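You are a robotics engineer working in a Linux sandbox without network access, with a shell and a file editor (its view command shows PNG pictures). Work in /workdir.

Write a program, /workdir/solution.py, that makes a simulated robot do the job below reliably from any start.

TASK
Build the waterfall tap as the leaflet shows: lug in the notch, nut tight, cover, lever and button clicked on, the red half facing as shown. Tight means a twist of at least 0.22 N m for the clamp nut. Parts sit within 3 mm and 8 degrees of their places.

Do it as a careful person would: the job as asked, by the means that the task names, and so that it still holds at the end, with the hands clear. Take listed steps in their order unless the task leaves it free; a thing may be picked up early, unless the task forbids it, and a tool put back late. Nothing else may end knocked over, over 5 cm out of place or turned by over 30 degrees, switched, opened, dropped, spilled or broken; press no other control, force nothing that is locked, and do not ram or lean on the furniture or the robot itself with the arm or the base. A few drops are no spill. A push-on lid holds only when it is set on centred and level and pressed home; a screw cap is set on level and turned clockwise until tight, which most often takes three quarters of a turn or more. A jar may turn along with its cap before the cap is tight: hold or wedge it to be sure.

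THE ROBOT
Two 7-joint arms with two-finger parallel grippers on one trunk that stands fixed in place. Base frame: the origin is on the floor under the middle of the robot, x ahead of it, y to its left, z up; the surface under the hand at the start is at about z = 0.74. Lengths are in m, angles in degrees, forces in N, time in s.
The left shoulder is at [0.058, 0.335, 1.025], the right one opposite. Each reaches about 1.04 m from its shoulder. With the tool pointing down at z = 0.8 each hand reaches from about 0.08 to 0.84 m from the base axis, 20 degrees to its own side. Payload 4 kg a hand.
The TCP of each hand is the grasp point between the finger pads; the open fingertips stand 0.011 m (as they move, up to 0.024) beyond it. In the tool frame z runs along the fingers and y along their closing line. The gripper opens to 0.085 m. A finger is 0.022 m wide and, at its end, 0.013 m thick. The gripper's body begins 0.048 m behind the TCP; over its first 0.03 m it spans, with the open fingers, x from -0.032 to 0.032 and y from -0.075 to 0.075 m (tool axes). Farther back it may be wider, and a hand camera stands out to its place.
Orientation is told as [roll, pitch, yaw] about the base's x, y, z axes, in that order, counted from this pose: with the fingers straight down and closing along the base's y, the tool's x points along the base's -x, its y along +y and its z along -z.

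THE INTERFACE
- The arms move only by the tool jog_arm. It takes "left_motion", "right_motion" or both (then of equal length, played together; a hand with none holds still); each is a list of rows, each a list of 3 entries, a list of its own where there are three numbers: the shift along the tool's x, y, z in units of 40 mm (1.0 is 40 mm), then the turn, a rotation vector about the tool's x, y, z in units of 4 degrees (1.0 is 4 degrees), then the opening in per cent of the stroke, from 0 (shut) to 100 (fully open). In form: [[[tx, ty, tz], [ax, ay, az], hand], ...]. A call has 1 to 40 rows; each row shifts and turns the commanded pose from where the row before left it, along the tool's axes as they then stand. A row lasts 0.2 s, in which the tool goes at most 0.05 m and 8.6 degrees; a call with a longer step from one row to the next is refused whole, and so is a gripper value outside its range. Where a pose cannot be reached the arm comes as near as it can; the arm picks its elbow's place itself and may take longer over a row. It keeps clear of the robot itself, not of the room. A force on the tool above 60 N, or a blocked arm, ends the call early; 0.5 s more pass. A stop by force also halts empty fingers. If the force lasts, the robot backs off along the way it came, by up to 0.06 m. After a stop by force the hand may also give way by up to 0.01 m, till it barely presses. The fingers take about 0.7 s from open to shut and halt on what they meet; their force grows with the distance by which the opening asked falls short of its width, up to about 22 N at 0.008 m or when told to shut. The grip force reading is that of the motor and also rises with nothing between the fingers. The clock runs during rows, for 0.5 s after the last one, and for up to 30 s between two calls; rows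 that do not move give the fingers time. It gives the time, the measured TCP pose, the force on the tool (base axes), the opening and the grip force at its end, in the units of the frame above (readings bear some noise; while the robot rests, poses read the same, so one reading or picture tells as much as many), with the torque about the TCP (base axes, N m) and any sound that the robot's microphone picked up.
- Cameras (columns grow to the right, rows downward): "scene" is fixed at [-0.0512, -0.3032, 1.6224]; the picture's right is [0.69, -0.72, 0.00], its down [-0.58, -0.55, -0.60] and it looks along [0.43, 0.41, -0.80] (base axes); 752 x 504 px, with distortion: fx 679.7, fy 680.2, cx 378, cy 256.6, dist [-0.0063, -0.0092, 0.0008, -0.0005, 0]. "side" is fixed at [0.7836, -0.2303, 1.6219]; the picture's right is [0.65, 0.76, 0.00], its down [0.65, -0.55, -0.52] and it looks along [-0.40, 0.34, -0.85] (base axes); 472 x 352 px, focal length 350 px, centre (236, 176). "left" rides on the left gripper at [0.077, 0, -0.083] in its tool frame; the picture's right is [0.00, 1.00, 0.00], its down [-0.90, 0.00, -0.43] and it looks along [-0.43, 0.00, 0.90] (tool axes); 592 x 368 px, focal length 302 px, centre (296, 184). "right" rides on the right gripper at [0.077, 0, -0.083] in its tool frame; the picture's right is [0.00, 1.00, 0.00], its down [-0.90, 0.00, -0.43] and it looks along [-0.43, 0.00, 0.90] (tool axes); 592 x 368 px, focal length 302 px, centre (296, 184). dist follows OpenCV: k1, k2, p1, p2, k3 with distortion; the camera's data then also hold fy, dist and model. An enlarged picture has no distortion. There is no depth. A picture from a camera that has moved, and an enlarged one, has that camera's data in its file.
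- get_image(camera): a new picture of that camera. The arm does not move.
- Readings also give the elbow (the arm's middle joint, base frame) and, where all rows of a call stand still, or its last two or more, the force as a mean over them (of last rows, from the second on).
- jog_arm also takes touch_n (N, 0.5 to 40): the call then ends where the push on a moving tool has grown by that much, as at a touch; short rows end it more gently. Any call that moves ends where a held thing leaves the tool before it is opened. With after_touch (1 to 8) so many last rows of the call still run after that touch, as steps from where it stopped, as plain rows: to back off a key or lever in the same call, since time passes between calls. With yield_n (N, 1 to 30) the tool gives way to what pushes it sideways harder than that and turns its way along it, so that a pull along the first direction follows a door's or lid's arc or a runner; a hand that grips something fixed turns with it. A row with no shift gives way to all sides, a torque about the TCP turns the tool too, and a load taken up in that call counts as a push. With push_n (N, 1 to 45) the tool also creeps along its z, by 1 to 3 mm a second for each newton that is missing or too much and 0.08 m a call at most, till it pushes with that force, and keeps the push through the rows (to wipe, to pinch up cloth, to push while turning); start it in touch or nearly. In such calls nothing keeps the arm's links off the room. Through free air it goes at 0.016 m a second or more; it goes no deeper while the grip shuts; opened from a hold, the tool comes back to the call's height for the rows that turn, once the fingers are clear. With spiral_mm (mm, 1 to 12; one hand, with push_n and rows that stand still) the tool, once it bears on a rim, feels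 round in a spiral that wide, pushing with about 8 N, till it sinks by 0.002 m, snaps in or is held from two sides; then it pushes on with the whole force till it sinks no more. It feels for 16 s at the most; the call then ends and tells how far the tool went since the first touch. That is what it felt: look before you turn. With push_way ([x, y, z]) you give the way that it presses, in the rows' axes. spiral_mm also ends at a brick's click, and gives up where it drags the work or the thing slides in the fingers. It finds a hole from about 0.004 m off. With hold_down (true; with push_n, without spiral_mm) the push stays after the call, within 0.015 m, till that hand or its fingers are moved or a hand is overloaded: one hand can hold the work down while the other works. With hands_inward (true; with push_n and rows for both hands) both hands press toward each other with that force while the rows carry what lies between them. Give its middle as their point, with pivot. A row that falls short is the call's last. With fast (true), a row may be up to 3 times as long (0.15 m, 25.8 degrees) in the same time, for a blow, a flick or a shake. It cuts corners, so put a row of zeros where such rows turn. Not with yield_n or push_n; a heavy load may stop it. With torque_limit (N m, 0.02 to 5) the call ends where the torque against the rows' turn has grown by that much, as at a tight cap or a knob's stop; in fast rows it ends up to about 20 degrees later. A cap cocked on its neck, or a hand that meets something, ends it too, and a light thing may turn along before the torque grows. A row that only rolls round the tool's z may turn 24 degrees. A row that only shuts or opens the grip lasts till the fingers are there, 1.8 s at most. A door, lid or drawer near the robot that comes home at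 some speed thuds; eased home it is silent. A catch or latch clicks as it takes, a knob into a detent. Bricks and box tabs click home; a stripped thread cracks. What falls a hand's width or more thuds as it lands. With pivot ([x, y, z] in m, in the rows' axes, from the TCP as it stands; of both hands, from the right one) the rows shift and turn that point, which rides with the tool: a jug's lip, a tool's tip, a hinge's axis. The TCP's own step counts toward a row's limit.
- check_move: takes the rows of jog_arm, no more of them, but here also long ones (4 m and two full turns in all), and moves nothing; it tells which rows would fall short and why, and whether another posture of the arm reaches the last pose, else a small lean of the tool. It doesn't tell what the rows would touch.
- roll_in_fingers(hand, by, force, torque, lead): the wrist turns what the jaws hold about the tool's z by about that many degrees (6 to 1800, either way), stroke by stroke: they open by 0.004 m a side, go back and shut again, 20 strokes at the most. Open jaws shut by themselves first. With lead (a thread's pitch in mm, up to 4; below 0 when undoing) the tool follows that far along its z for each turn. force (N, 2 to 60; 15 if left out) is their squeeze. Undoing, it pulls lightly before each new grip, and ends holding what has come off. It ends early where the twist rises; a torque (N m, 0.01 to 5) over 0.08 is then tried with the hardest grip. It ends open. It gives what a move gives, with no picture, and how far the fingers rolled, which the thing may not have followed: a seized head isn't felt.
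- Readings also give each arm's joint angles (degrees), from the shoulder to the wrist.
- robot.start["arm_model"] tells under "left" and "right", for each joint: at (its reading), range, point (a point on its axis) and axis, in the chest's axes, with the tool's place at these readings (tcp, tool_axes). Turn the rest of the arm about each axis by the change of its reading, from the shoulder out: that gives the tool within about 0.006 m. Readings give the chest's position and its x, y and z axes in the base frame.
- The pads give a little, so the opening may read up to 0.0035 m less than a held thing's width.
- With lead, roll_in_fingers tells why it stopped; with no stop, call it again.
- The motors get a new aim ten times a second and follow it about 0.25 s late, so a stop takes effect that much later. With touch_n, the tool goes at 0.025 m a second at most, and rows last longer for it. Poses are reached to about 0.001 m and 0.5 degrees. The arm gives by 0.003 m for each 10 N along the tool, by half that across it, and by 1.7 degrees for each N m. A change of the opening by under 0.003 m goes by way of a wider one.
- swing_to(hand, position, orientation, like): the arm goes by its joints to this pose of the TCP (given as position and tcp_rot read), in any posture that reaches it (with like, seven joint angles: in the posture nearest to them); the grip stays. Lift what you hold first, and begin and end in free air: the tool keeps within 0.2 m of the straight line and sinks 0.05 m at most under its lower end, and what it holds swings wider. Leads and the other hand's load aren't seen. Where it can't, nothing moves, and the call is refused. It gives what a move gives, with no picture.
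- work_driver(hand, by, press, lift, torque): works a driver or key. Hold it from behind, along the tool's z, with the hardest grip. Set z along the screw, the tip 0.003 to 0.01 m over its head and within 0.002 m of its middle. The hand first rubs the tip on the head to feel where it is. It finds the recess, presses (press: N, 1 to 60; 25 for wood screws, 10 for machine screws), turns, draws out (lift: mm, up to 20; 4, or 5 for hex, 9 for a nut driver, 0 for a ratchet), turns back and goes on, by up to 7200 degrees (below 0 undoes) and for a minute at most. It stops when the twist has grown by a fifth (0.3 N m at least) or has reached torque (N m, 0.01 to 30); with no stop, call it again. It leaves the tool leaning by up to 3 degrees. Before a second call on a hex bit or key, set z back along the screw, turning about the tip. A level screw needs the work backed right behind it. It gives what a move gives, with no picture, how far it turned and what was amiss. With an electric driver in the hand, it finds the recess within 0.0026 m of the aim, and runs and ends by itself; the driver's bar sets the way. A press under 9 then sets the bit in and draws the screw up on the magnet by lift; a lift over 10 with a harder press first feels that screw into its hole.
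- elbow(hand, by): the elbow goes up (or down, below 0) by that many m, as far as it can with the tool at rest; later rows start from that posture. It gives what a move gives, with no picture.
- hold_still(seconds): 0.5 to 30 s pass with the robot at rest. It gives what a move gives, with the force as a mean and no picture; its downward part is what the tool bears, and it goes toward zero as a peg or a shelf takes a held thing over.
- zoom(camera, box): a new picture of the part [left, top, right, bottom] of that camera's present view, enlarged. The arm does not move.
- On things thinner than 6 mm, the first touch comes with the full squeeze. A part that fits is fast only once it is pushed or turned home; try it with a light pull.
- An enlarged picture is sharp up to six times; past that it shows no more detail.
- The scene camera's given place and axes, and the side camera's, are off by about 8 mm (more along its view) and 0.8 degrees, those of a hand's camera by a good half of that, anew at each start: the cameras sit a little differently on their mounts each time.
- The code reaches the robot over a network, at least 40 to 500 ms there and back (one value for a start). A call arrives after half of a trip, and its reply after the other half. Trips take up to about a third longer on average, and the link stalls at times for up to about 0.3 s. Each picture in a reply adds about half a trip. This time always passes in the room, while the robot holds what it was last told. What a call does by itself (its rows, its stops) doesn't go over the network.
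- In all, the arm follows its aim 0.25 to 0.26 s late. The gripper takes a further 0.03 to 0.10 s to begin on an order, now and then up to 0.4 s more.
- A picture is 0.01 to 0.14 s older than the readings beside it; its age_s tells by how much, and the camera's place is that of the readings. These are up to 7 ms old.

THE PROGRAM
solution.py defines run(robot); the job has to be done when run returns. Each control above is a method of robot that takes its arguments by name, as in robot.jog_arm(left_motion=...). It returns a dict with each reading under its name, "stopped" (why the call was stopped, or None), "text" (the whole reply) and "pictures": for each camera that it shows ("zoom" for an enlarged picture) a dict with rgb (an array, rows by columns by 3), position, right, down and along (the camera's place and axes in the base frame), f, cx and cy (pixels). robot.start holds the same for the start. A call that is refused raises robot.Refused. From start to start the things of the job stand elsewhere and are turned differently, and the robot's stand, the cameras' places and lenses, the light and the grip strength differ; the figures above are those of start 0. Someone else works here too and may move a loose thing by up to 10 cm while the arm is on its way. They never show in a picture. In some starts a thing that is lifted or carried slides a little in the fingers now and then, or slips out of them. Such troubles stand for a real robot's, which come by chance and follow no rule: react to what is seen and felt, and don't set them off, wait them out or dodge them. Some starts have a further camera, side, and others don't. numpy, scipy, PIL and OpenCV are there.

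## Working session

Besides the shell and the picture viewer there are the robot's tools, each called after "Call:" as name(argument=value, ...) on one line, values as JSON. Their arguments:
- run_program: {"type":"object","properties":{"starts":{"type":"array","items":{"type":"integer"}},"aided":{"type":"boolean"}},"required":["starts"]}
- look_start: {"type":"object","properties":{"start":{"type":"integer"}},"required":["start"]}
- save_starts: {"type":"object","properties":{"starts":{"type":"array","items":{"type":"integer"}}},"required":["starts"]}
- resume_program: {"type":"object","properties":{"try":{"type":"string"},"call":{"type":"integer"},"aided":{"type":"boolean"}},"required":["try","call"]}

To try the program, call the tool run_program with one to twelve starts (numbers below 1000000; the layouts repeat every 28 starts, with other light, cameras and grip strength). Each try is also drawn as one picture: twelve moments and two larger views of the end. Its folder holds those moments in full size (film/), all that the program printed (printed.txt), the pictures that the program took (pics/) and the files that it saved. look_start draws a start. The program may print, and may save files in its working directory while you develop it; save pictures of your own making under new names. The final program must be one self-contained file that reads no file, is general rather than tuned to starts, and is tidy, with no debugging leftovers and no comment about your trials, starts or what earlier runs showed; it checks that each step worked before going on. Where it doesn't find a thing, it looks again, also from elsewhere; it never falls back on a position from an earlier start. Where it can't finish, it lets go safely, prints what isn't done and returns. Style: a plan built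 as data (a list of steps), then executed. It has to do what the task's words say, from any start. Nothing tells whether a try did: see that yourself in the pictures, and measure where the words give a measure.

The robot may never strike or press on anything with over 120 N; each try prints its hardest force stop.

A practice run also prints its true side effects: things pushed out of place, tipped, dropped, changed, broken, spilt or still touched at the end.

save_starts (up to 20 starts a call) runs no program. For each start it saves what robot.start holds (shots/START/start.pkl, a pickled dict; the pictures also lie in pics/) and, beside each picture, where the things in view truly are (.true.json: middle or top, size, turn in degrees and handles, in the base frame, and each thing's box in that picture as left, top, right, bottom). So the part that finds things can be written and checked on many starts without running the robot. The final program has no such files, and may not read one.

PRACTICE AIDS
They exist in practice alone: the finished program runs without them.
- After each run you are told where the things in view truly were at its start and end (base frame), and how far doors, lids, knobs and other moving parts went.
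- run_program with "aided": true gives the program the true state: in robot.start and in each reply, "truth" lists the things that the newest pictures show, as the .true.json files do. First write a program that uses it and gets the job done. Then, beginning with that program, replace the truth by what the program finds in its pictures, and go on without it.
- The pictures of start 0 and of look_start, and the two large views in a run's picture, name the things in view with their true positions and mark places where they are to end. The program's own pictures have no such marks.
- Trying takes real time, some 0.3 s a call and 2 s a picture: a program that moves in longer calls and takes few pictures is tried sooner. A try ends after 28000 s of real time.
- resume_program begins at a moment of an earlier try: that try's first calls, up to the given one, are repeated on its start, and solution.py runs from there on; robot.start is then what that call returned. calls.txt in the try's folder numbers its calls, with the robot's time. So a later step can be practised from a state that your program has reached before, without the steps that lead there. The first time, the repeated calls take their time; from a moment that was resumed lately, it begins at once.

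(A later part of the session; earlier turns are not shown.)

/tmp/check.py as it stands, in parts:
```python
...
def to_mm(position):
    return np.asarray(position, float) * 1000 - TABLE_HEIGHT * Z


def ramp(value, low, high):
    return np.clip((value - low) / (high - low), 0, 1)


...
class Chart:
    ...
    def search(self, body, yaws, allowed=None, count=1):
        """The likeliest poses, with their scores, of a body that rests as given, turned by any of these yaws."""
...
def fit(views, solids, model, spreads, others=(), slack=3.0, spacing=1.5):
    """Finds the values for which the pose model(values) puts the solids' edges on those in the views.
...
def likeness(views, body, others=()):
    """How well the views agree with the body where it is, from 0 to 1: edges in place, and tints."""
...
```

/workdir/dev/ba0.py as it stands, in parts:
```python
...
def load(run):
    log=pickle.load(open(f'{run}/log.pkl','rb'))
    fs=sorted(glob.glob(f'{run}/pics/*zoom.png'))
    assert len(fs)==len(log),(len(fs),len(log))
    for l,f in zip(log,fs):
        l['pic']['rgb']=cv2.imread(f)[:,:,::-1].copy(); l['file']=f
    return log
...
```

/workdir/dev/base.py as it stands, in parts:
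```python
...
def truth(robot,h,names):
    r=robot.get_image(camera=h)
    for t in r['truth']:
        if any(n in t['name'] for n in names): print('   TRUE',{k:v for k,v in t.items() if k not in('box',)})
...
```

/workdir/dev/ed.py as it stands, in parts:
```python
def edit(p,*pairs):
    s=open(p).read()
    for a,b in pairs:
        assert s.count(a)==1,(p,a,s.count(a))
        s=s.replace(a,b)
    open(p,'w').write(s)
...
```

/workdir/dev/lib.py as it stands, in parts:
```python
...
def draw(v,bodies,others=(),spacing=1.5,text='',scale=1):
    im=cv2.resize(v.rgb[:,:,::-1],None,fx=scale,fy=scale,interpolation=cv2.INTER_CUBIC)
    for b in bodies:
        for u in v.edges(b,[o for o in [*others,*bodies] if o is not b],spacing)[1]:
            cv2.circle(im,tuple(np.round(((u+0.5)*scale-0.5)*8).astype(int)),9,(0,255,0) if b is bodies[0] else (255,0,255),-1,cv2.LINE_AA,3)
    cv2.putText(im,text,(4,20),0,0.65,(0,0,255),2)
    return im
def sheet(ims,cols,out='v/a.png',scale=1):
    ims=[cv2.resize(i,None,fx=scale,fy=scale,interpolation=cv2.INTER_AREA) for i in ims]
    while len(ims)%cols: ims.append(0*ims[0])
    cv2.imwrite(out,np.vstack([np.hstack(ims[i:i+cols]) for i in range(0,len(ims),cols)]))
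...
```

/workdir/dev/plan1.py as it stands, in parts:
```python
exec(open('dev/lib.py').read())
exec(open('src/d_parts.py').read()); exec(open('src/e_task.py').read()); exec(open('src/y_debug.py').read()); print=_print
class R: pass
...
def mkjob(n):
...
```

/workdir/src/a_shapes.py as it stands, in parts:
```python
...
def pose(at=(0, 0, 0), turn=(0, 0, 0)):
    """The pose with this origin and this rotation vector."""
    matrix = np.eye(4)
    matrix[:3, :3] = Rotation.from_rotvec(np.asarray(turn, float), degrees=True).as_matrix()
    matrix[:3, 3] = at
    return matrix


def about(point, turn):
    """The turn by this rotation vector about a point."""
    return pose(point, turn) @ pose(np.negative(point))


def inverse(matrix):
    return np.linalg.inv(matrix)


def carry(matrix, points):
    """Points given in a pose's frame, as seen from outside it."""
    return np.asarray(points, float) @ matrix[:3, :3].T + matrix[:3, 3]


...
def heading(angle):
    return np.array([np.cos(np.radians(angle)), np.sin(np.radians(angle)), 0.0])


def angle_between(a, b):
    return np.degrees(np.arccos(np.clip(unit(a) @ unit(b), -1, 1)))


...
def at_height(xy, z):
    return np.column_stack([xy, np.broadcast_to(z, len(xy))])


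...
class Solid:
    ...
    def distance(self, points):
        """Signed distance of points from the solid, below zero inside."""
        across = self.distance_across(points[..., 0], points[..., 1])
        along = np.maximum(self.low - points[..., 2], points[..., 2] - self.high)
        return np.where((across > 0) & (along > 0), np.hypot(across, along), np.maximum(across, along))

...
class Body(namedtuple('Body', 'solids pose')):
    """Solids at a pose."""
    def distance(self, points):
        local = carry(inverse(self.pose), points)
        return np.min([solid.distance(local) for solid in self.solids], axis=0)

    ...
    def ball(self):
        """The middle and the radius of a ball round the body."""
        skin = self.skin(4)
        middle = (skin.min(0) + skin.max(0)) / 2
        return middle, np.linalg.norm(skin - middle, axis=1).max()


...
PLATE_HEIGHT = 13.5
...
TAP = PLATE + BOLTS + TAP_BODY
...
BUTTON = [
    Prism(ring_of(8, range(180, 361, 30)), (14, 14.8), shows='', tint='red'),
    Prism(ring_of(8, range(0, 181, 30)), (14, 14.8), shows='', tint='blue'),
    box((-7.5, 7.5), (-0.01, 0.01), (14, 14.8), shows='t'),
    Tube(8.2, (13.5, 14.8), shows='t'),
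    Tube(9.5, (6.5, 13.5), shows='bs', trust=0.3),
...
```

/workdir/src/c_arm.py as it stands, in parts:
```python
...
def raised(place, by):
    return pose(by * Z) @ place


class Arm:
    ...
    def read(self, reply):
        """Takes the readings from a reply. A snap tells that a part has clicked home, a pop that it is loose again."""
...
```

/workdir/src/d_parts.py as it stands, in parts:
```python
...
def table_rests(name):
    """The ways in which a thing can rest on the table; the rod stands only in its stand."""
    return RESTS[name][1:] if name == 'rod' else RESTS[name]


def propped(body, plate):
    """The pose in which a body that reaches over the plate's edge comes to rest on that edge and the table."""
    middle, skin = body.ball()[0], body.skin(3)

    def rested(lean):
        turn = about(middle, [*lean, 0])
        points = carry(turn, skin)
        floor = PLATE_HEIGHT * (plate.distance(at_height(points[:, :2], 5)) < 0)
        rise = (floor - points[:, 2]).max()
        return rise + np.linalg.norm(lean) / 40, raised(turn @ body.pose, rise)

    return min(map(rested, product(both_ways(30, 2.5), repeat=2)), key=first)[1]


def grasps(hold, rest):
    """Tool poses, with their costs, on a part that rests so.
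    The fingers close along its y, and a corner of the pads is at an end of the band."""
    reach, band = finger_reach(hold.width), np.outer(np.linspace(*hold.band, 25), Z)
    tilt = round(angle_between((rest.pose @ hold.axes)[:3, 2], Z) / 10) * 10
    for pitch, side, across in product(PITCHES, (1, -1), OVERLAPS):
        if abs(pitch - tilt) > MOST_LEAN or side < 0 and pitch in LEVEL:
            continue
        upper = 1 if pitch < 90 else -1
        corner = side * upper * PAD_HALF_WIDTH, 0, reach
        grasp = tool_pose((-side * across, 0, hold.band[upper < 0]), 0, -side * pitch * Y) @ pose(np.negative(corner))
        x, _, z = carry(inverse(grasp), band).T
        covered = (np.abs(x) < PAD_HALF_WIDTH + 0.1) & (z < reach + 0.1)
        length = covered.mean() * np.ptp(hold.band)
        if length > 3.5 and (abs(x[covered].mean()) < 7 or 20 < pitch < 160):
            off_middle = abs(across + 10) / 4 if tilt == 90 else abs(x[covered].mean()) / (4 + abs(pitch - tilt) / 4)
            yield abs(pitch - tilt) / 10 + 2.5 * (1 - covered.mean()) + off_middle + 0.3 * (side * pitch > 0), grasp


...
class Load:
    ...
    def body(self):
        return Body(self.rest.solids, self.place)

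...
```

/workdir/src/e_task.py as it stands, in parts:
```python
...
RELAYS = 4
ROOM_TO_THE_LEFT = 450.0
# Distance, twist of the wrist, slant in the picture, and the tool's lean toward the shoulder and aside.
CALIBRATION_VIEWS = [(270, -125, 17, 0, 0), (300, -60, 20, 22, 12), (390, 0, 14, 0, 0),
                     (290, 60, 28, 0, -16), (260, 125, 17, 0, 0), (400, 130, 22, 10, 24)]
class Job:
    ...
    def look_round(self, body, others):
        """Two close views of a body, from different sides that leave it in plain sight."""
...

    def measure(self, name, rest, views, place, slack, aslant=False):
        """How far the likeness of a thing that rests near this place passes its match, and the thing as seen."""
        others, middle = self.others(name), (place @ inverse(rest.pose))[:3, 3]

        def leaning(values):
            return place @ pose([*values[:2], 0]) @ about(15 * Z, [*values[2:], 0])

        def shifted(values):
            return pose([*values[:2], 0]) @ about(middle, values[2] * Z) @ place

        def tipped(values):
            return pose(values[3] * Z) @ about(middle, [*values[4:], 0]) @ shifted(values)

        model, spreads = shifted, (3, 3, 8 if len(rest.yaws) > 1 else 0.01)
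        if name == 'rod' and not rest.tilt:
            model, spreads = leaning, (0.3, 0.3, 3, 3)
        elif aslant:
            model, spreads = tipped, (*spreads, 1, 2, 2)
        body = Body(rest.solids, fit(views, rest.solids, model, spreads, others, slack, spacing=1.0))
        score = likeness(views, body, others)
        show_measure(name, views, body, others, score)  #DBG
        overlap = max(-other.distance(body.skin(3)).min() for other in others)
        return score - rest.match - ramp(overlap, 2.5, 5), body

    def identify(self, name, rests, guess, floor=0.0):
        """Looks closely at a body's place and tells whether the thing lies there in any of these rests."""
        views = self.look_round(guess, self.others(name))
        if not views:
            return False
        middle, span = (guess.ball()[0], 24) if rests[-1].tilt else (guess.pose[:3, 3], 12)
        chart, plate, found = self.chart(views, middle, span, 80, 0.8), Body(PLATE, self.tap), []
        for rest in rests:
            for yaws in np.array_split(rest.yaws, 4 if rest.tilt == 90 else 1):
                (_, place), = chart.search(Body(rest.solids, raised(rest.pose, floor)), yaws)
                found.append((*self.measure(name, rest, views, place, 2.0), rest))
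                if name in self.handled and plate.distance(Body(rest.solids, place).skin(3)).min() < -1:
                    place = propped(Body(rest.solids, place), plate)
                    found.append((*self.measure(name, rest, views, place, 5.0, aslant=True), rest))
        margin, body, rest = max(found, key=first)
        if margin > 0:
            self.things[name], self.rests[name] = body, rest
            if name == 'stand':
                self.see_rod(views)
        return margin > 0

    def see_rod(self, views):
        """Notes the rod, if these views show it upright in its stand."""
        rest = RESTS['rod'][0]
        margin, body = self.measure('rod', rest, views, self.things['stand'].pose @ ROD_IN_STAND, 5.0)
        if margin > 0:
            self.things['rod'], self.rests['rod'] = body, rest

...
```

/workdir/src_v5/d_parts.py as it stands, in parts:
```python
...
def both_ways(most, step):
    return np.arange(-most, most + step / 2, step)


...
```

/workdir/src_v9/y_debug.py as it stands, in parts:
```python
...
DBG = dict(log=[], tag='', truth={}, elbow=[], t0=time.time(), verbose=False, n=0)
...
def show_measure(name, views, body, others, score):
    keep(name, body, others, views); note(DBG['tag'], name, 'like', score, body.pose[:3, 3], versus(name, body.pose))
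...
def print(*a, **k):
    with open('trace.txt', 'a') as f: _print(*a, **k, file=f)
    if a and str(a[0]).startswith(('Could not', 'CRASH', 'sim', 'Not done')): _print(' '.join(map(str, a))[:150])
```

```bash
cd /workdir; export OMP_NUM_THREADS=1 OPENBLAS_NUM_THREADS=1; cat > /tmp/e5.py <<'E'
exec(open('dev/ed.py').read())
s=open('src/d_parts.py').read()
s=s[:s.index('def propped')]+'''def propped(body, plate):
    """Poses, one at the most, in which a body that looks about the same from above leans on the plate's edge."""
    skin, found = body.skin(3), []
    upper = skin[skin[:, 2] > skin[:, 2].mean()].mean(0)
    for lean in product(both_ways(30, 2), repeat=2) if plate.distance(skin).min() < 10 else ():
        turn = about(upper, [*lean, 0])
        points = carry(turn, skin)
        rise = -points[:, 2].min()
        over_plate = plate.distance(at_height(points[:, :2], 5)) < 0
        if abs(points[over_plate, 2].min(initial=np.inf) + rise - PLATE_HEIGHT) < 1:
            found.append((points[:, 2].mean() + rise + np.linalg.norm(lean) / 40, raised(turn @ body.pose, rise)))
    return [place for _, place in sorted(found, key=first)[:1]]


'''+s[s.index('def grasps('):]
open('src/d_parts.py','w').write(s)
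edit('src/e_task.py',
('''                if name in self.handled and plate.distance(Body(rest.solids, place).skin(3)).min() < -1:
                    place = propped(Body(rest.solids, place), plate)
                    found.append((*self.measure(name, rest, views, place, 5.0, aslant=True), rest))
''','''                for leaning in propped(Body(rest.solids, place), plate) if name in self.handled else ():
                    found.append((*self.measure(name, rest, views, leaning, 5.0, aslant=True), rest))
'''))
E
python3 /tmp/e5.py
cat > dev/lean1.py <<'E'
import sys; sys.argv=['x']
exec(open('dev/plan1.py').read().split("if __name__")[0])
def case(arg):
    run,n,name,idx=arg; t0=time.time()
    D,V,m=load(run,lambda t:t.endswith(name))
    for k in m: m[k][:]=D['mounts'][k]
    views=[v for v in V if v.index in idx]; t=views[-1].truth[name]
    job=mkjob(n); job.things={k:job.things[k] for k in ('tap','leaflet')}; job.things['tap']=Body(TAP,D['things']['tap']); job.handled.add(name)
    job.look_round=lambda *a:views; L=[]
    globals()['show_measure']=lambda name,views,body,others,score:L.append((score,body))
    c=to_mm(t['centre']); guess=Body(BUTTON,pose(c-7*Z))
    ok=job.identify(name,table_rests(name),guess)
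    o=f"{run[5:]} {name} true tilt {t['tilt']} {c.round()} ok {ok} {time.time()-t0:.0f}s "
    b=job.things.get(name,max(L,key=first)[1])
    o+=f"found {angle_between(b.pose[:3,2],Z):.0f} {b.ball()[0].round()} | "+' '.join(f"{s:.2f}@{angle_between(x.pose[:3,2],Z):.0f}" for s,x in sorted(L,key=first)[::-1][:6])
    return o,[draw(v,[b],[job.things['tap']],text=name) for v in views]
A,B='runs/048_start9','runs/048_start23'
C=[(A,9,'nut',(33,34)),(A,9,'lever',(45,46)),(A,9,'lever',(51,52)),(A,9,'cover',(60,61)),(A,9,'cartridge',(68,69)),(A,9,'comb',(92,93)),(B,23,'cover',(35,36)),(B,23,'cover',(41,42)),(B,23,'nut',(60,61)),(B,23,'rod',(107,108))]
if __name__=='__main__':
    from multiprocessing import Pool
    ims=[]
    for o,im in Pool(2).imap(case,C): print(o,flush=True); ims+=im
    sheet(ims,4,'v/a.png',0.7)
E
timeout 400 python3 dev/lean1.py
```

```text
048_start9 nut true tilt 26 [527.  -6.  17.] ok True 9s found 26 [528.  -6.  18.] | 0.86@26 0.59@0 0.40@160 0.37@180 0.25@90 0.23@90
048_start9 lever true tilt 22 [516.   3.  17.] ok True 34s found 10 [518.   2.  17.] | 0.61@10 0.54@0 0.51@170 0.46@73 0.45@180 0.39@121
048_start9 lever true tilt 22 [516.   3.  17.] ok True 32s found 4 [519.   0.  16.] | 0.57@4 0.55@0 0.51@180 0.49@170 0.32@90 0.31@90
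048_start9 cover true tilt 22 [ 516. -158.   22.] ok True 16s found 25 [ 516. -155.   18.] | 0.63@25 0.44@180 0.40@90 0.35@0 0.35@75 0.22@90
048_start9 cartridge true tilt 79 [ 537. -159.   20.] ok True 15s found 79 [ 540. -160.   19.] | 0.81@79 0.58@90 0.43@90 0.43@81 0.37@90 0.25@90
048_start9 comb true tilt 90 [ 505. -166.    6.] ok True 25s found 90 [ 505. -166.    6.] | 0.73@90 0.73@90 0.52@90 0.48@90 0.47@0 0.46@90
048_start23 cover true tilt 154 [572. 103.  19.] ok True 12s found 166 [572. 105.  17.] | 0.61@166 0.59@13 0.57@0 0.53@180 0.34@90 0.33@90
048_start23 cover true tilt 154 [572. 103.  19.] ok False 15s found 172 [570. 107.  15.] | 0.47@172 0.45@0 0.44@180 0.39@90 0.36@92 0.33@90
048_start23 nut true tilt 157 [563. -58.  16.] ok True 14s found 158 [563. -58.  17.] | 0.91@158 0.76@0 0.74@180 0.66@23 0.46@47 0.42@90
048_start23 rod true tilt 77 [534. 117.  13.] ok False 13s found 87 [534. 117.   7.] | 0.47@87 0.47@87 0.46@73 0.36@79 0.31@87 0.31@87
```

View /workdir/v/a.png

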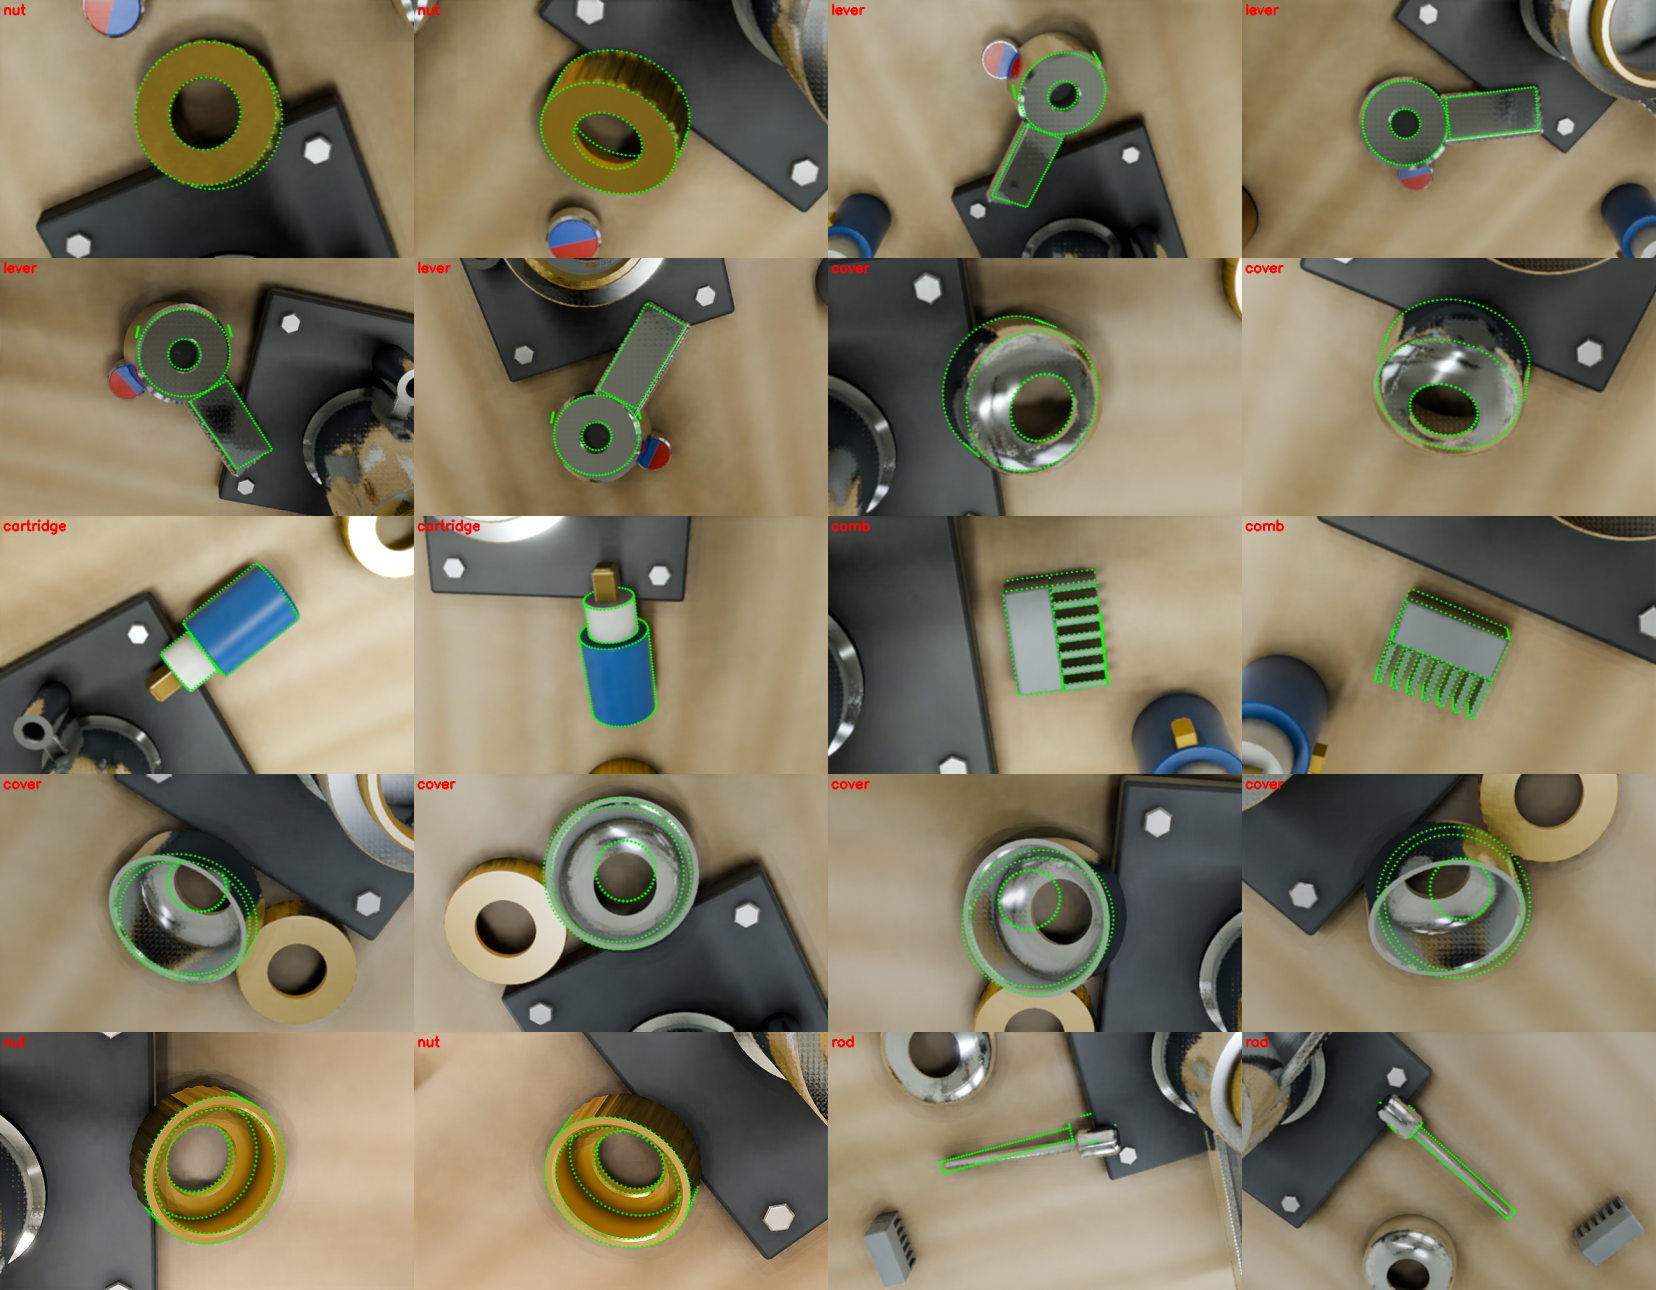

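```bash
cd /workdir; export OMP_NUM_THREADS=1 OPENBLAS_NUM_THREADS=1; cat > /tmp/e6.py <<'E'
exec(open('dev/ed.py').read())
s=open('src/d_parts.py').read()
s=s[:s.index('def propped')]+s[s.index('def grasps('):]
open('src/d_parts.py','w').write(s)
s=open('src/e_task.py').read()
a,b=s.index('    def measure('),s.index('    def see_rod(')
s=s[:a]+'''    def measure(self, name, rest, views, place, slack, lean=None):
        """How far the likeness of a thing that rests near this place passes its match, and the thing as seen.
        With a lean, it is taken to be propped up on one side by about that much."""
        others, middle = self.others(name), (place @ inverse(rest.pose))[:3, 3]
        skin = Body(rest.solids, pose()).skin(3)
        heights = carry(place, skin)[:, 2]

        def leaning(values):
            return place @ pose([*values[:2], 0]) @ about(15 * Z, [*values[2:], 0])

        def shifted(values):
            return pose([*values[:2], 0]) @ about(middle, values[2] * Z) @ place

        def propped(values):
            tipped = about([*middle[:2], 0.8 * heights.max()], lean + [*values[3:], 0]) @ shifted(values)
            return raised(tipped, heights.min() - carry(tipped, skin)[:, 2].min())

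        model, spreads = shifted, (3, 3, 8 if len(rest.yaws) > 1 else 0.01)
        if name == 'rod' and not rest.tilt:
            model, spreads = leaning, (0.3, 0.3, 3, 3)
        elif lean is not None:
            model, spreads = propped, (*spreads, 4, 4)
        body = Body(rest.solids, fit(views, rest.solids, model, spreads, others, slack, spacing=1.0))
        score = likeness(views, body, others) - 0.05 * (lean is not None)
        show_measure(name, views, body, others, score)  #DBG
        overlap = max(-other.distance(body.skin(3)).min() for other in others)
        return score - rest.match - ramp(overlap, 2.5, 5), body

    def identify(self, name, rests, guess, floor=0.0):
        """Looks closely at a body's place and tells whether the thing lies there in any of these rests.
        A part that has fallen next to another thing may also lean on that."""
        views = self.look_round(guess, self.others(name))
        if not views:
            return False
        middle, span = (guess.ball()[0], 24) if rests[-1].tilt else (guess.pose[:3, 3], 12)
        chart, found = self.chart(views, middle, span, 80, 0.8), []
        for rest in rests:
            places = sorted((chart.search(Body(rest.solids, raised(rest.pose, floor)), yaws)[0]
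                             for yaws in np.array_split(rest.yaws, 4 if rest.tilt == 90 else 1)), key=first)
            found += [(*self.measure(name, rest, views, place, 2.0), rest) for _, place in places]
            place = places[-1][1]
            skin = Body(rest.solids, place).skin(3)
            if name in self.handled and not floor and min(other.distance(skin).min() for other in self.others(name)) < 10:
                found += [(*self.measure(name, rest, views, place, 4.0, lean), rest) for lean in PROPPED_LEANS]
        margin, body, rest = max(found, key=first)
        if margin > 0:
            self.things[name], self.rests[name] = body, rest
            if name == 'stand':
                self.see_rod(views)
        return margin > 0

'''+s[b:]
s=s.replace("ROOM_TO_THE_LEFT = 450.0\n","ROOM_TO_THE_LEFT = 450.0\nPROPPED_LEANS = [22 * heading(angle) for angle in range(0, 360, 30)]\n")
open('src/e_task.py','w').write(s)
edit('dev/lean1.py',("job.things={k:job.things[k] for k in ('tap','leaflet')}","job.things={k:job.things[k] for k in ('tap','leaflet','button')}"))
E
python3 /tmp/e6.py; timeout 500 python3 dev/lean1.py
```

```text
048_start9 nut true tilt 26 [527.  -6.  17.] ok True 38s found 27 [527.  -6.  17.] | 0.80@27 0.80@27 0.80@27 0.71@17 0.69@14 0.60@20
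048_start9 lever true tilt 22 [516.   3.  17.] ok True 83s found 21 [518.   3.  19.] | 0.61@21 0.59@24 0.55@16 0.54@0 0.47@20 0.47@11
048_start9 lever true tilt 22 [516.   3.  17.] ok True 84s found 17 [518.   2.  18.] | 0.61@17 0.60@20 0.59@17 0.55@0 0.54@22 0.51@180
048_start9 cover true tilt 22 [ 516. -158.   22.] ok True 61s found 26 [ 516. -154.   19.] | 0.59@26 0.58@25 0.48@22 0.44@180 0.42@159 0.41@159
048_start9 cartridge true tilt 79 [ 537. -159.   20.] ok True 24s found 78 [ 540. -160.   19.] | 0.76@78 0.76@78 0.75@78 0.75@78 0.75@78 0.68@75
048_start9 comb true tilt 90 [ 505. -166.    6.] ok True 21s found 90 [ 505. -166.    6.] | 0.73@90 0.73@90 0.52@90 0.48@90 0.47@0 0.46@90
048_start23 cover true tilt 154 [572. 103.  19.] ok True 44s found 154 [573. 104.  19.] | 0.64@154 0.64@156 0.58@158 0.57@0 0.53@180 0.50@14
048_start23 cover true tilt 154 [572. 103.  19.] ok True 56s found 158 [572. 105.  18.] | 0.59@158 0.55@156 0.55@160 0.52@20 0.45@16 0.45@20
048_start23 nut true tilt 157 [563. -58.  16.] ok True 47s found 158 [563. -58.  16.] | 0.87@158 0.76@159 0.76@158 0.76@0 0.74@180 0.69@13
048_start23 rod true tilt 77 [534. 117.  13.] ok False 16s found 87 [534. 117.   7.] | 0.47@87 0.47@87 0.31@87 0.31@87 0.27@91 0.27@91
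```

View /workdir/v/a.png

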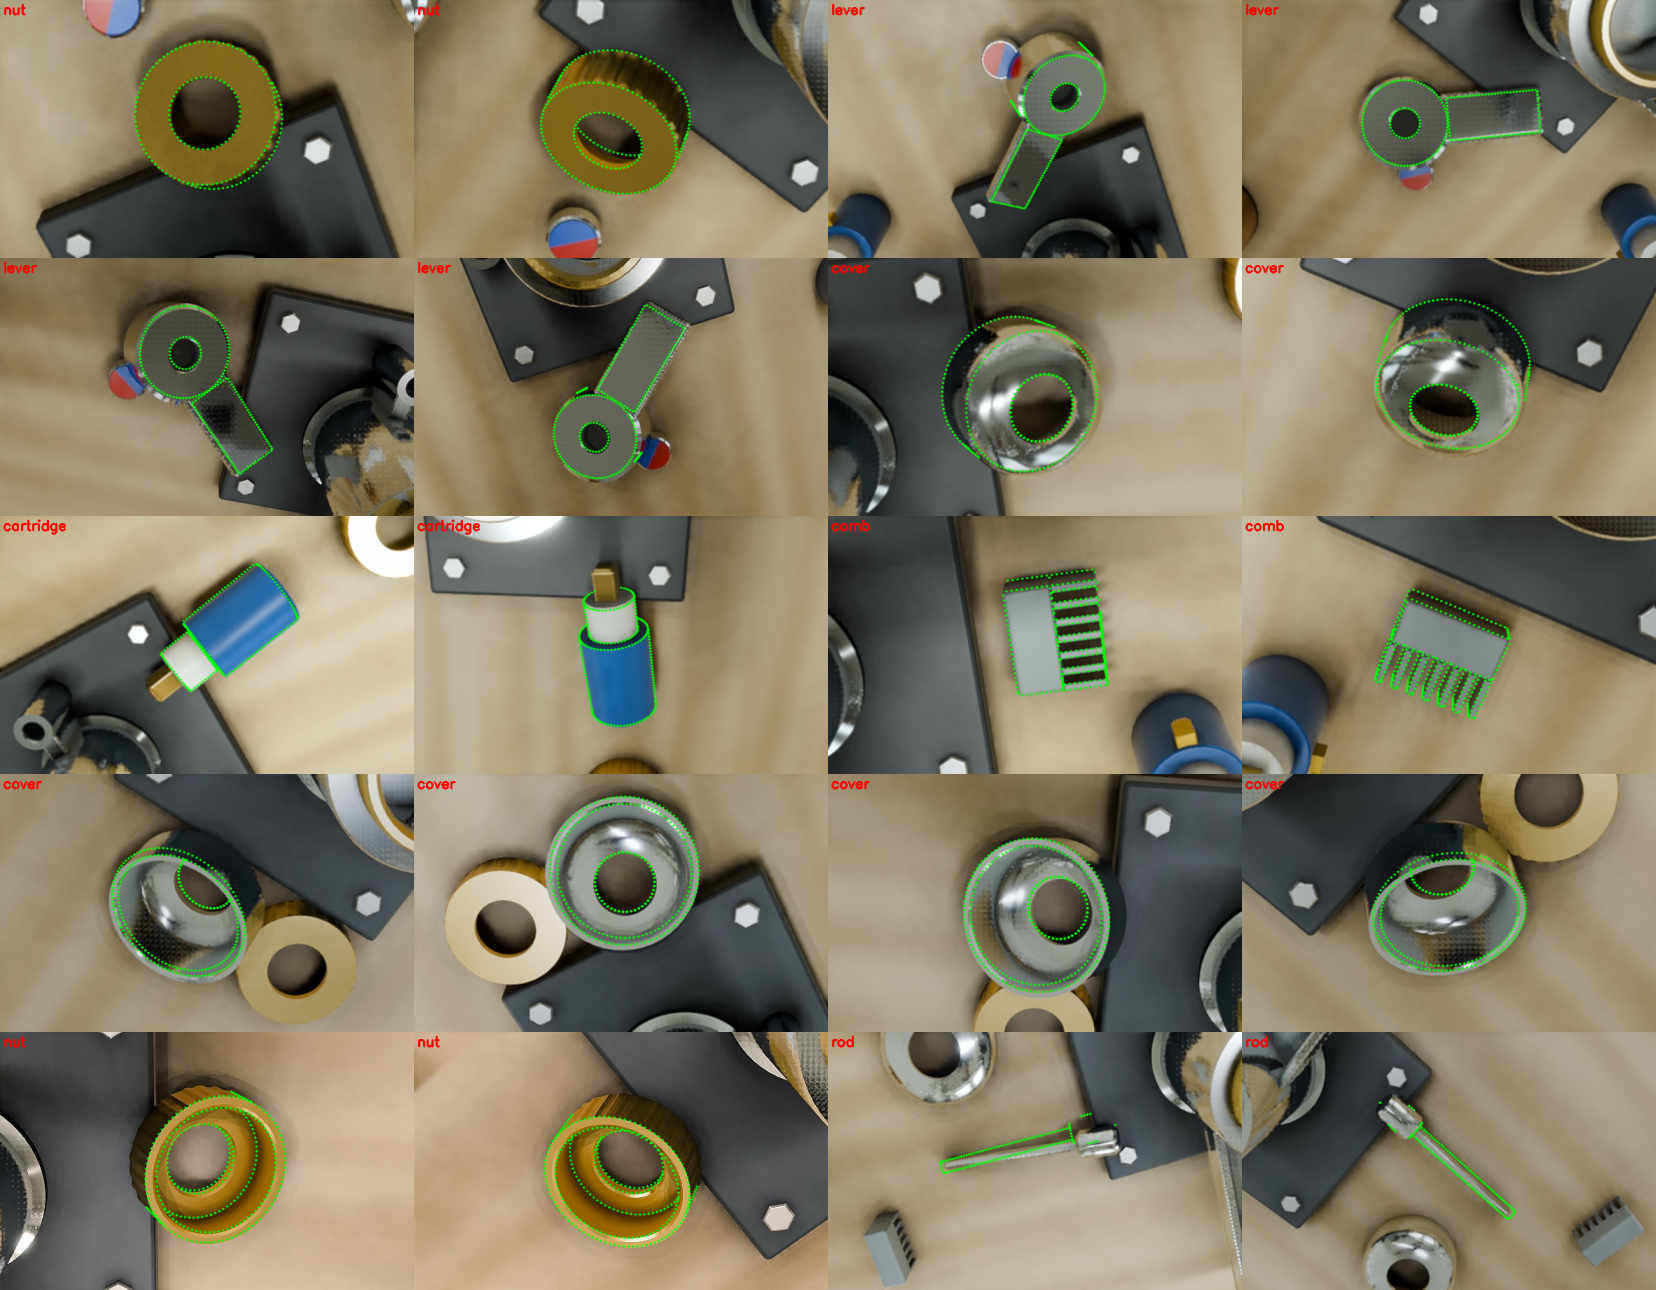

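```bash
cd /workdir; export OMP_NUM_THREADS=1 OPENBLAS_NUM_THREADS=1; cat > /tmp/e7.py <<'E'
exec(open('dev/ed.py').read())
s=open('src/e_task.py').read()
a,b=s.index('    def identify('),s.index('        margin, body, rest = max(found, key=first)')
s=s[:a]+'''    def identify(self, name, rests, guess, floor=0.0):
        """Looks closely at a body's place and tells whether the thing lies there in any of these rests.
        A part that has fallen next to another thing may also lean on that."""
        others = self.others(name)
        views = self.look_round(guess, others)
        if not views:
            return False
        middle, span = (guess.ball()[0], 24) if rests[-1].tilt else (guess.pose[:3, 3], 12)
        chart, found = self.chart(views, middle, span, 80, 0.8), []
        for rest in rests:
            for yaws in np.array_split(rest.yaws, 4 if rest.tilt == 90 else 1):
                (_, place), = chart.search(Body(rest.solids, raised(rest.pose, floor)), yaws)
                found.append((*self.measure(name, rest, views, place, 2.0), rest))
        if name in self.handled and not floor and max(found, key=first)[0] < CLEAR_MARGIN:
            for _, body, rest in sorted(found, key=lambda flat: likeness(views, flat[1], others))[-3:]:
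                if min(other.distance(body.skin(3)).min() for other in others) < 10:
                    found += [(*self.measure(name, rest, views, body.pose, 4.0, lean), rest) for lean in PROPPED_LEANS]
'''+s[b:]
s=s.replace("PROPPED_LEANS = [22 *","CLEAR_MARGIN = 0.15\nPROPPED_LEANS = [22 *")
open('src/e_task.py','w').write(s)
E
python3 /tmp/e7.py; timeout 500 python3 dev/lean1.py
```

```text
048_start9 nut true tilt 26 [527.  -6.  17.] ok True 50s found 27 [527.  -6.  17.] | 0.80@27 0.80@27 0.80@27 0.71@17 0.69@14 0.63@21
048_start9 lever true tilt 22 [516.   3.  17.] ok True 62s found 22 [518.   3.  20.] | 0.63@22 0.57@15 0.56@18 0.54@0 0.51@18 0.50@16
048_start9 lever true tilt 22 [516.   3.  17.] ok True 65s found 23 [518.   3.  20.] | 0.62@23 0.61@19 0.61@18 0.59@22 0.55@0 0.51@180
048_start9 cover true tilt 22 [ 516. -158.   22.] ok True 55s found 26 [ 516. -154.   19.] | 0.59@26 0.58@25 0.54@25 0.44@180 0.42@158 0.41@159
048_start9 cartridge true tilt 79 [ 537. -159.   20.] ok True 42s found 78 [ 540. -160.   19.] | 0.76@78 0.75@78 0.75@78 0.75@78 0.75@78 0.71@76
048_start9 comb true tilt 90 [ 505. -166.    6.] ok True 26s found 90 [ 505. -166.    6.] | 0.73@90 0.73@90 0.52@90 0.48@90 0.47@0 0.46@90
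048_start23 cover true tilt 154 [572. 103.  19.] ok True 46s found 154 [573. 104.  19.] | 0.64@154 0.64@156 0.59@159 0.57@0 0.53@161 0.53@180
048_start23 cover true tilt 154 [572. 103.  19.] ok True 60s found 158 [572. 105.  18.] | 0.60@158 0.54@160 0.54@156 0.54@160 0.52@20 0.51@25
048_start23 nut true tilt 157 [563. -58.  16.] ok True 49s found 158 [563. -58.  16.] | 0.87@158 0.77@158 0.77@158 0.76@0 0.74@180 0.70@12
048_start23 rod true tilt 77 [534. 117.  13.] ok False 42s found 87 [534. 117.   7.] | 0.47@87 0.47@87 0.45@85 0.45@85 0.41@88 0.41@88
```

```bash
cd /workdir; export OMP_NUM_THREADS=1 OPENBLAS_NUM_THREADS=1; sed -i 's/body.pose, 4.0, lean), rest)/body.pose, 10.0, lean), rest)/' src/e_task.py; timeout 500 python3 dev/lean1.py
```

```text
048_start9 nut true tilt 26 [527.  -6.  17.] ok True 53s found 27 [527.  -6.  17.] | 0.80@27 0.80@27 0.71@17 0.71@17 0.70@13 0.65@7
048_start9 lever true tilt 22 [516.   3.  17.] ok True 65s found 22 [518.   3.  20.] | 0.63@22 0.58@19 0.57@14 0.57@14 0.56@13 0.56@13
048_start9 lever true tilt 22 [516.   3.  17.] ok True 68s found 23 [518.   3.  20.] | 0.62@23 0.62@23 0.61@17 0.61@17 0.60@21 0.60@21
048_start9 cover true tilt 22 [ 516. -158.   22.] ok True 61s found 26 [ 516. -154.   19.] | 0.59@26 0.59@26 0.59@25 0.59@26 0.44@180 0.42@159
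048_start9 cartridge true tilt 79 [ 537. -159.   20.] ok True 37s found 78 [ 540. -160.   19.] | 0.76@78 0.76@78 0.75@78 0.75@78 0.75@78 0.75@78
048_start9 comb true tilt 90 [ 505. -166.    6.] ok True 19s found 90 [ 505. -166.    6.] | 0.73@90 0.73@90 0.52@90 0.48@90 0.47@0 0.46@90
048_start23 cover true tilt 154 [572. 103.  19.] ok True 47s found 153 [573. 105.  19.] | 0.69@153 0.69@153 0.60@158 0.57@0 0.53@180 0.52@167
048_start23 cover true tilt 154 [572. 103.  19.] ok True 62s found 154 [572. 106.  19.] | 0.64@154 0.56@156 0.56@155 0.54@158 0.51@29 0.47@23
048_start23 nut true tilt 157 [563. -58.  16.] ok True 58s found 158 [563. -58.  16.] | 0.87@158 0.87@158 0.77@158 0.76@0 0.74@180 0.74@6
048_start23 rod true tilt 77 [534. 117.  13.] ok True 40s found 77 [531. 117.  15.] | 0.47@87 0.47@87 0.45@85 0.45@85 0.45@85 0.45@85
```

```bash
cd /workdir; rm -rf src_v10; cp -r src src_v10; python3 dev/build.py solution.py no src/a_shapes.py src/b_vision.py src/c_arm.py src/d_parts.py src/e_task.py; cp solution.py dev/solution_v10.py; python3 -c "import solution"; awk 'length>120{print FILENAME": "FNR": "length}' solution.py; grep -n "DBG\|note(\|tag(\|show_" solution.py; python3 -m pyflakes solution.py 2>&1 | head; diff dev/solution_v9.py solution.py
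```

```text
python3.13: No module named pyflakes
725a726,729
>     def toward_shoulder(self, at):
>         """The axis about which a tool at this place leans toward the shoulder."""
>         return unit(np.cross(Z, self.shoulder - at))
> 
829c833
<         """The pose raised to this level, and as much more upright as the arm's reach asks."""
---
>         """The pose raised to this level, as much more upright or leant toward the shoulder as the arm's reach asks."""
833c837,839
<         options = [tool_pose([*tool[:2, 3], level], yaw, share * lean) for share in (1, 0.75, 0.5, 0.25, 0)]
---
>         leans = [share * lean for share in (1, 0.75, 0.5, 0.25, 0)]
>         leans += [lean + extra * self.toward_shoulder(tool[:3, 3]) for extra in range(6, 40, 6)]
>         options = [tool_pose([*tool[:2, 3], level], yaw, leaning) for leaning in leans]
883d888
<         toward_shoulder = unit(np.cross(Z, self.shoulder - target))
885c890
<             leaning = lean + extra * toward_shoulder
---
>             leaning = lean + extra * self.toward_shoulder(target)
947c952,954
<         Rest(NUT_ON_ITS_RIM, FINE_YAWS, 0.6, [Hold(44.6, (0, 12), LEVEL)], 90, tilted(90, 8, 22.5)),
---
>         Rest(NUT_ON_ITS_RIM, FINE_YAWS, 0.6,
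>              [Hold(44.6, (0, 12), LEVEL), Hold(16.1, (-9, 9), LEVEL, pose((-14, 0, 8), -90 * X))],
>              90, tilted(90, 8, 22.5)),
962c969,971
<         Rest(COVER_ON_ITS_RIM, FINE_YAWS, 0.53, [Hold(50, (0, 12), LEVEL)], 90, tilted(90, 8, 25.3)),
---
>         Rest(COVER_ON_ITS_RIM, FINE_YAWS, 0.53,
>              [Hold(50, (0, 12), LEVEL), Hold(24.7, (-9, 9), LEVEL, pose((-9, 0, 12.4), -90 * X))],
>              90, tilted(90, 8, 25.3)),
966c975,976
<         Rest(FALLEN_CARTRIDGE, FINE_YAWS, 0.5, [Hold(30, (4, 28), LEVEL), Hold(30, (4, 28), ASLANT)],
---
>         Rest(FALLEN_CARTRIDGE, FINE_YAWS, 0.5,
>              [Hold(30, (4, 28), LEVEL), Hold(30, (4, 28), ASLANT), Hold(21, (44, 57), LEVEL + ASLANT, catch=9)],
982c992,993
<         Rest(FALLEN_COMB, FINE_YAWS, 0.45, [Hold(12, (0, 13), CROSSWISE)],
---
>         Rest(FALLEN_COMB, FINE_YAWS, 0.45,
>              [Hold(12, (0, 13), CROSSWISE), Hold(27, (-6, 6), CROSSWISE, pose(13.5 * Z, -90 * Y))],
984c995,996
<         Rest(FALLEN_COMB, range(0, 180, 6), 0.56, [Hold(32, (0, 13), LEVEL)], 180, tilted(180, 27, 0)),
---
>         Rest(FALLEN_COMB, range(0, 180, 6), 0.56, [Hold(32, (0, 13), LEVEL), Hold(12, (0, 13), CROSSWISE)],
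>              180, tilted(180, 27, 0)),
1167a1180,1181
> CLEAR_MARGIN = 0.15
> PROPPED_LEANS = [22 * heading(angle) for angle in range(0, 360, 30)]
1323,1324c1337,1339
<     def measure(self, name, rest, views, place, slack):
<         """How far the likeness of a thing that rests near this place passes its match, and the thing as seen."""
---
>     def measure(self, name, rest, views, place, slack, lean=None):
>         """How far the likeness of a thing that rests near this place passes its match, and the thing as seen.
>         With a lean, it is taken to be propped up on one side by about that much."""
1325a1341,1342
>         skin = Body(rest.solids, pose()).skin(3)
>         heights = carry(place, skin)[:, 2]
1332a1350,1354
>         def propped(values):
>             tipped = about([*middle[:2], 0.8 * heights.max()], lean + [*values[3:], 0]) @ shifted(values)
>             return raised(tipped, heights.min() - carry(tipped, skin)[:, 2].min())
> 
>         model, spreads = shifted, (3, 3, 8 if len(rest.yaws) > 1 else 0.01)
1335,1336c1357,1358
<         else:
<             model, spreads = shifted, (3, 3, 8 if len(rest.yaws) > 1 else 0.01)
---
>         elif lean is not None:
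>             model, spreads = propped, (*spreads, 4, 4)
1338c1360
<         score = likeness(views, body, others)
---
>         score = likeness(views, body, others) - 0.05 * (lean is not None)
1343,1344c1365,1368
<         """Looks closely at a body's place and tells whether the thing lies there in any of these rests."""
<         views = self.look_round(guess, self.others(name))
---
>         """Looks closely at a body's place and tells whether the thing lies there in any of these rests.
>         A part that has fallen next to another thing may also lean on that."""
>         others = self.others(name)
>         views = self.look_round(guess, others)
1352a1377,1380
>         if name in self.handled and not floor and max(found, key=first)[0] < CLEAR_MARGIN:
>             for _, body, rest in sorted(found, key=lambda flat: likeness(views, flat[1], others))[-3:]:
>                 if min(other.distance(body.skin(3)).min() for other in others) < 10:
>                     found += [(*self.measure(name, rest, views, body.pose, 10.0, lean), rest) for lean in PROPPED_LEANS]
1703c1731
<             ready = name == 'rod' or not self.rests[name].tilt
---
>             ready = name == 'rod' or angle_between(self.things[name].pose[:3, 2], Z) < 3
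```

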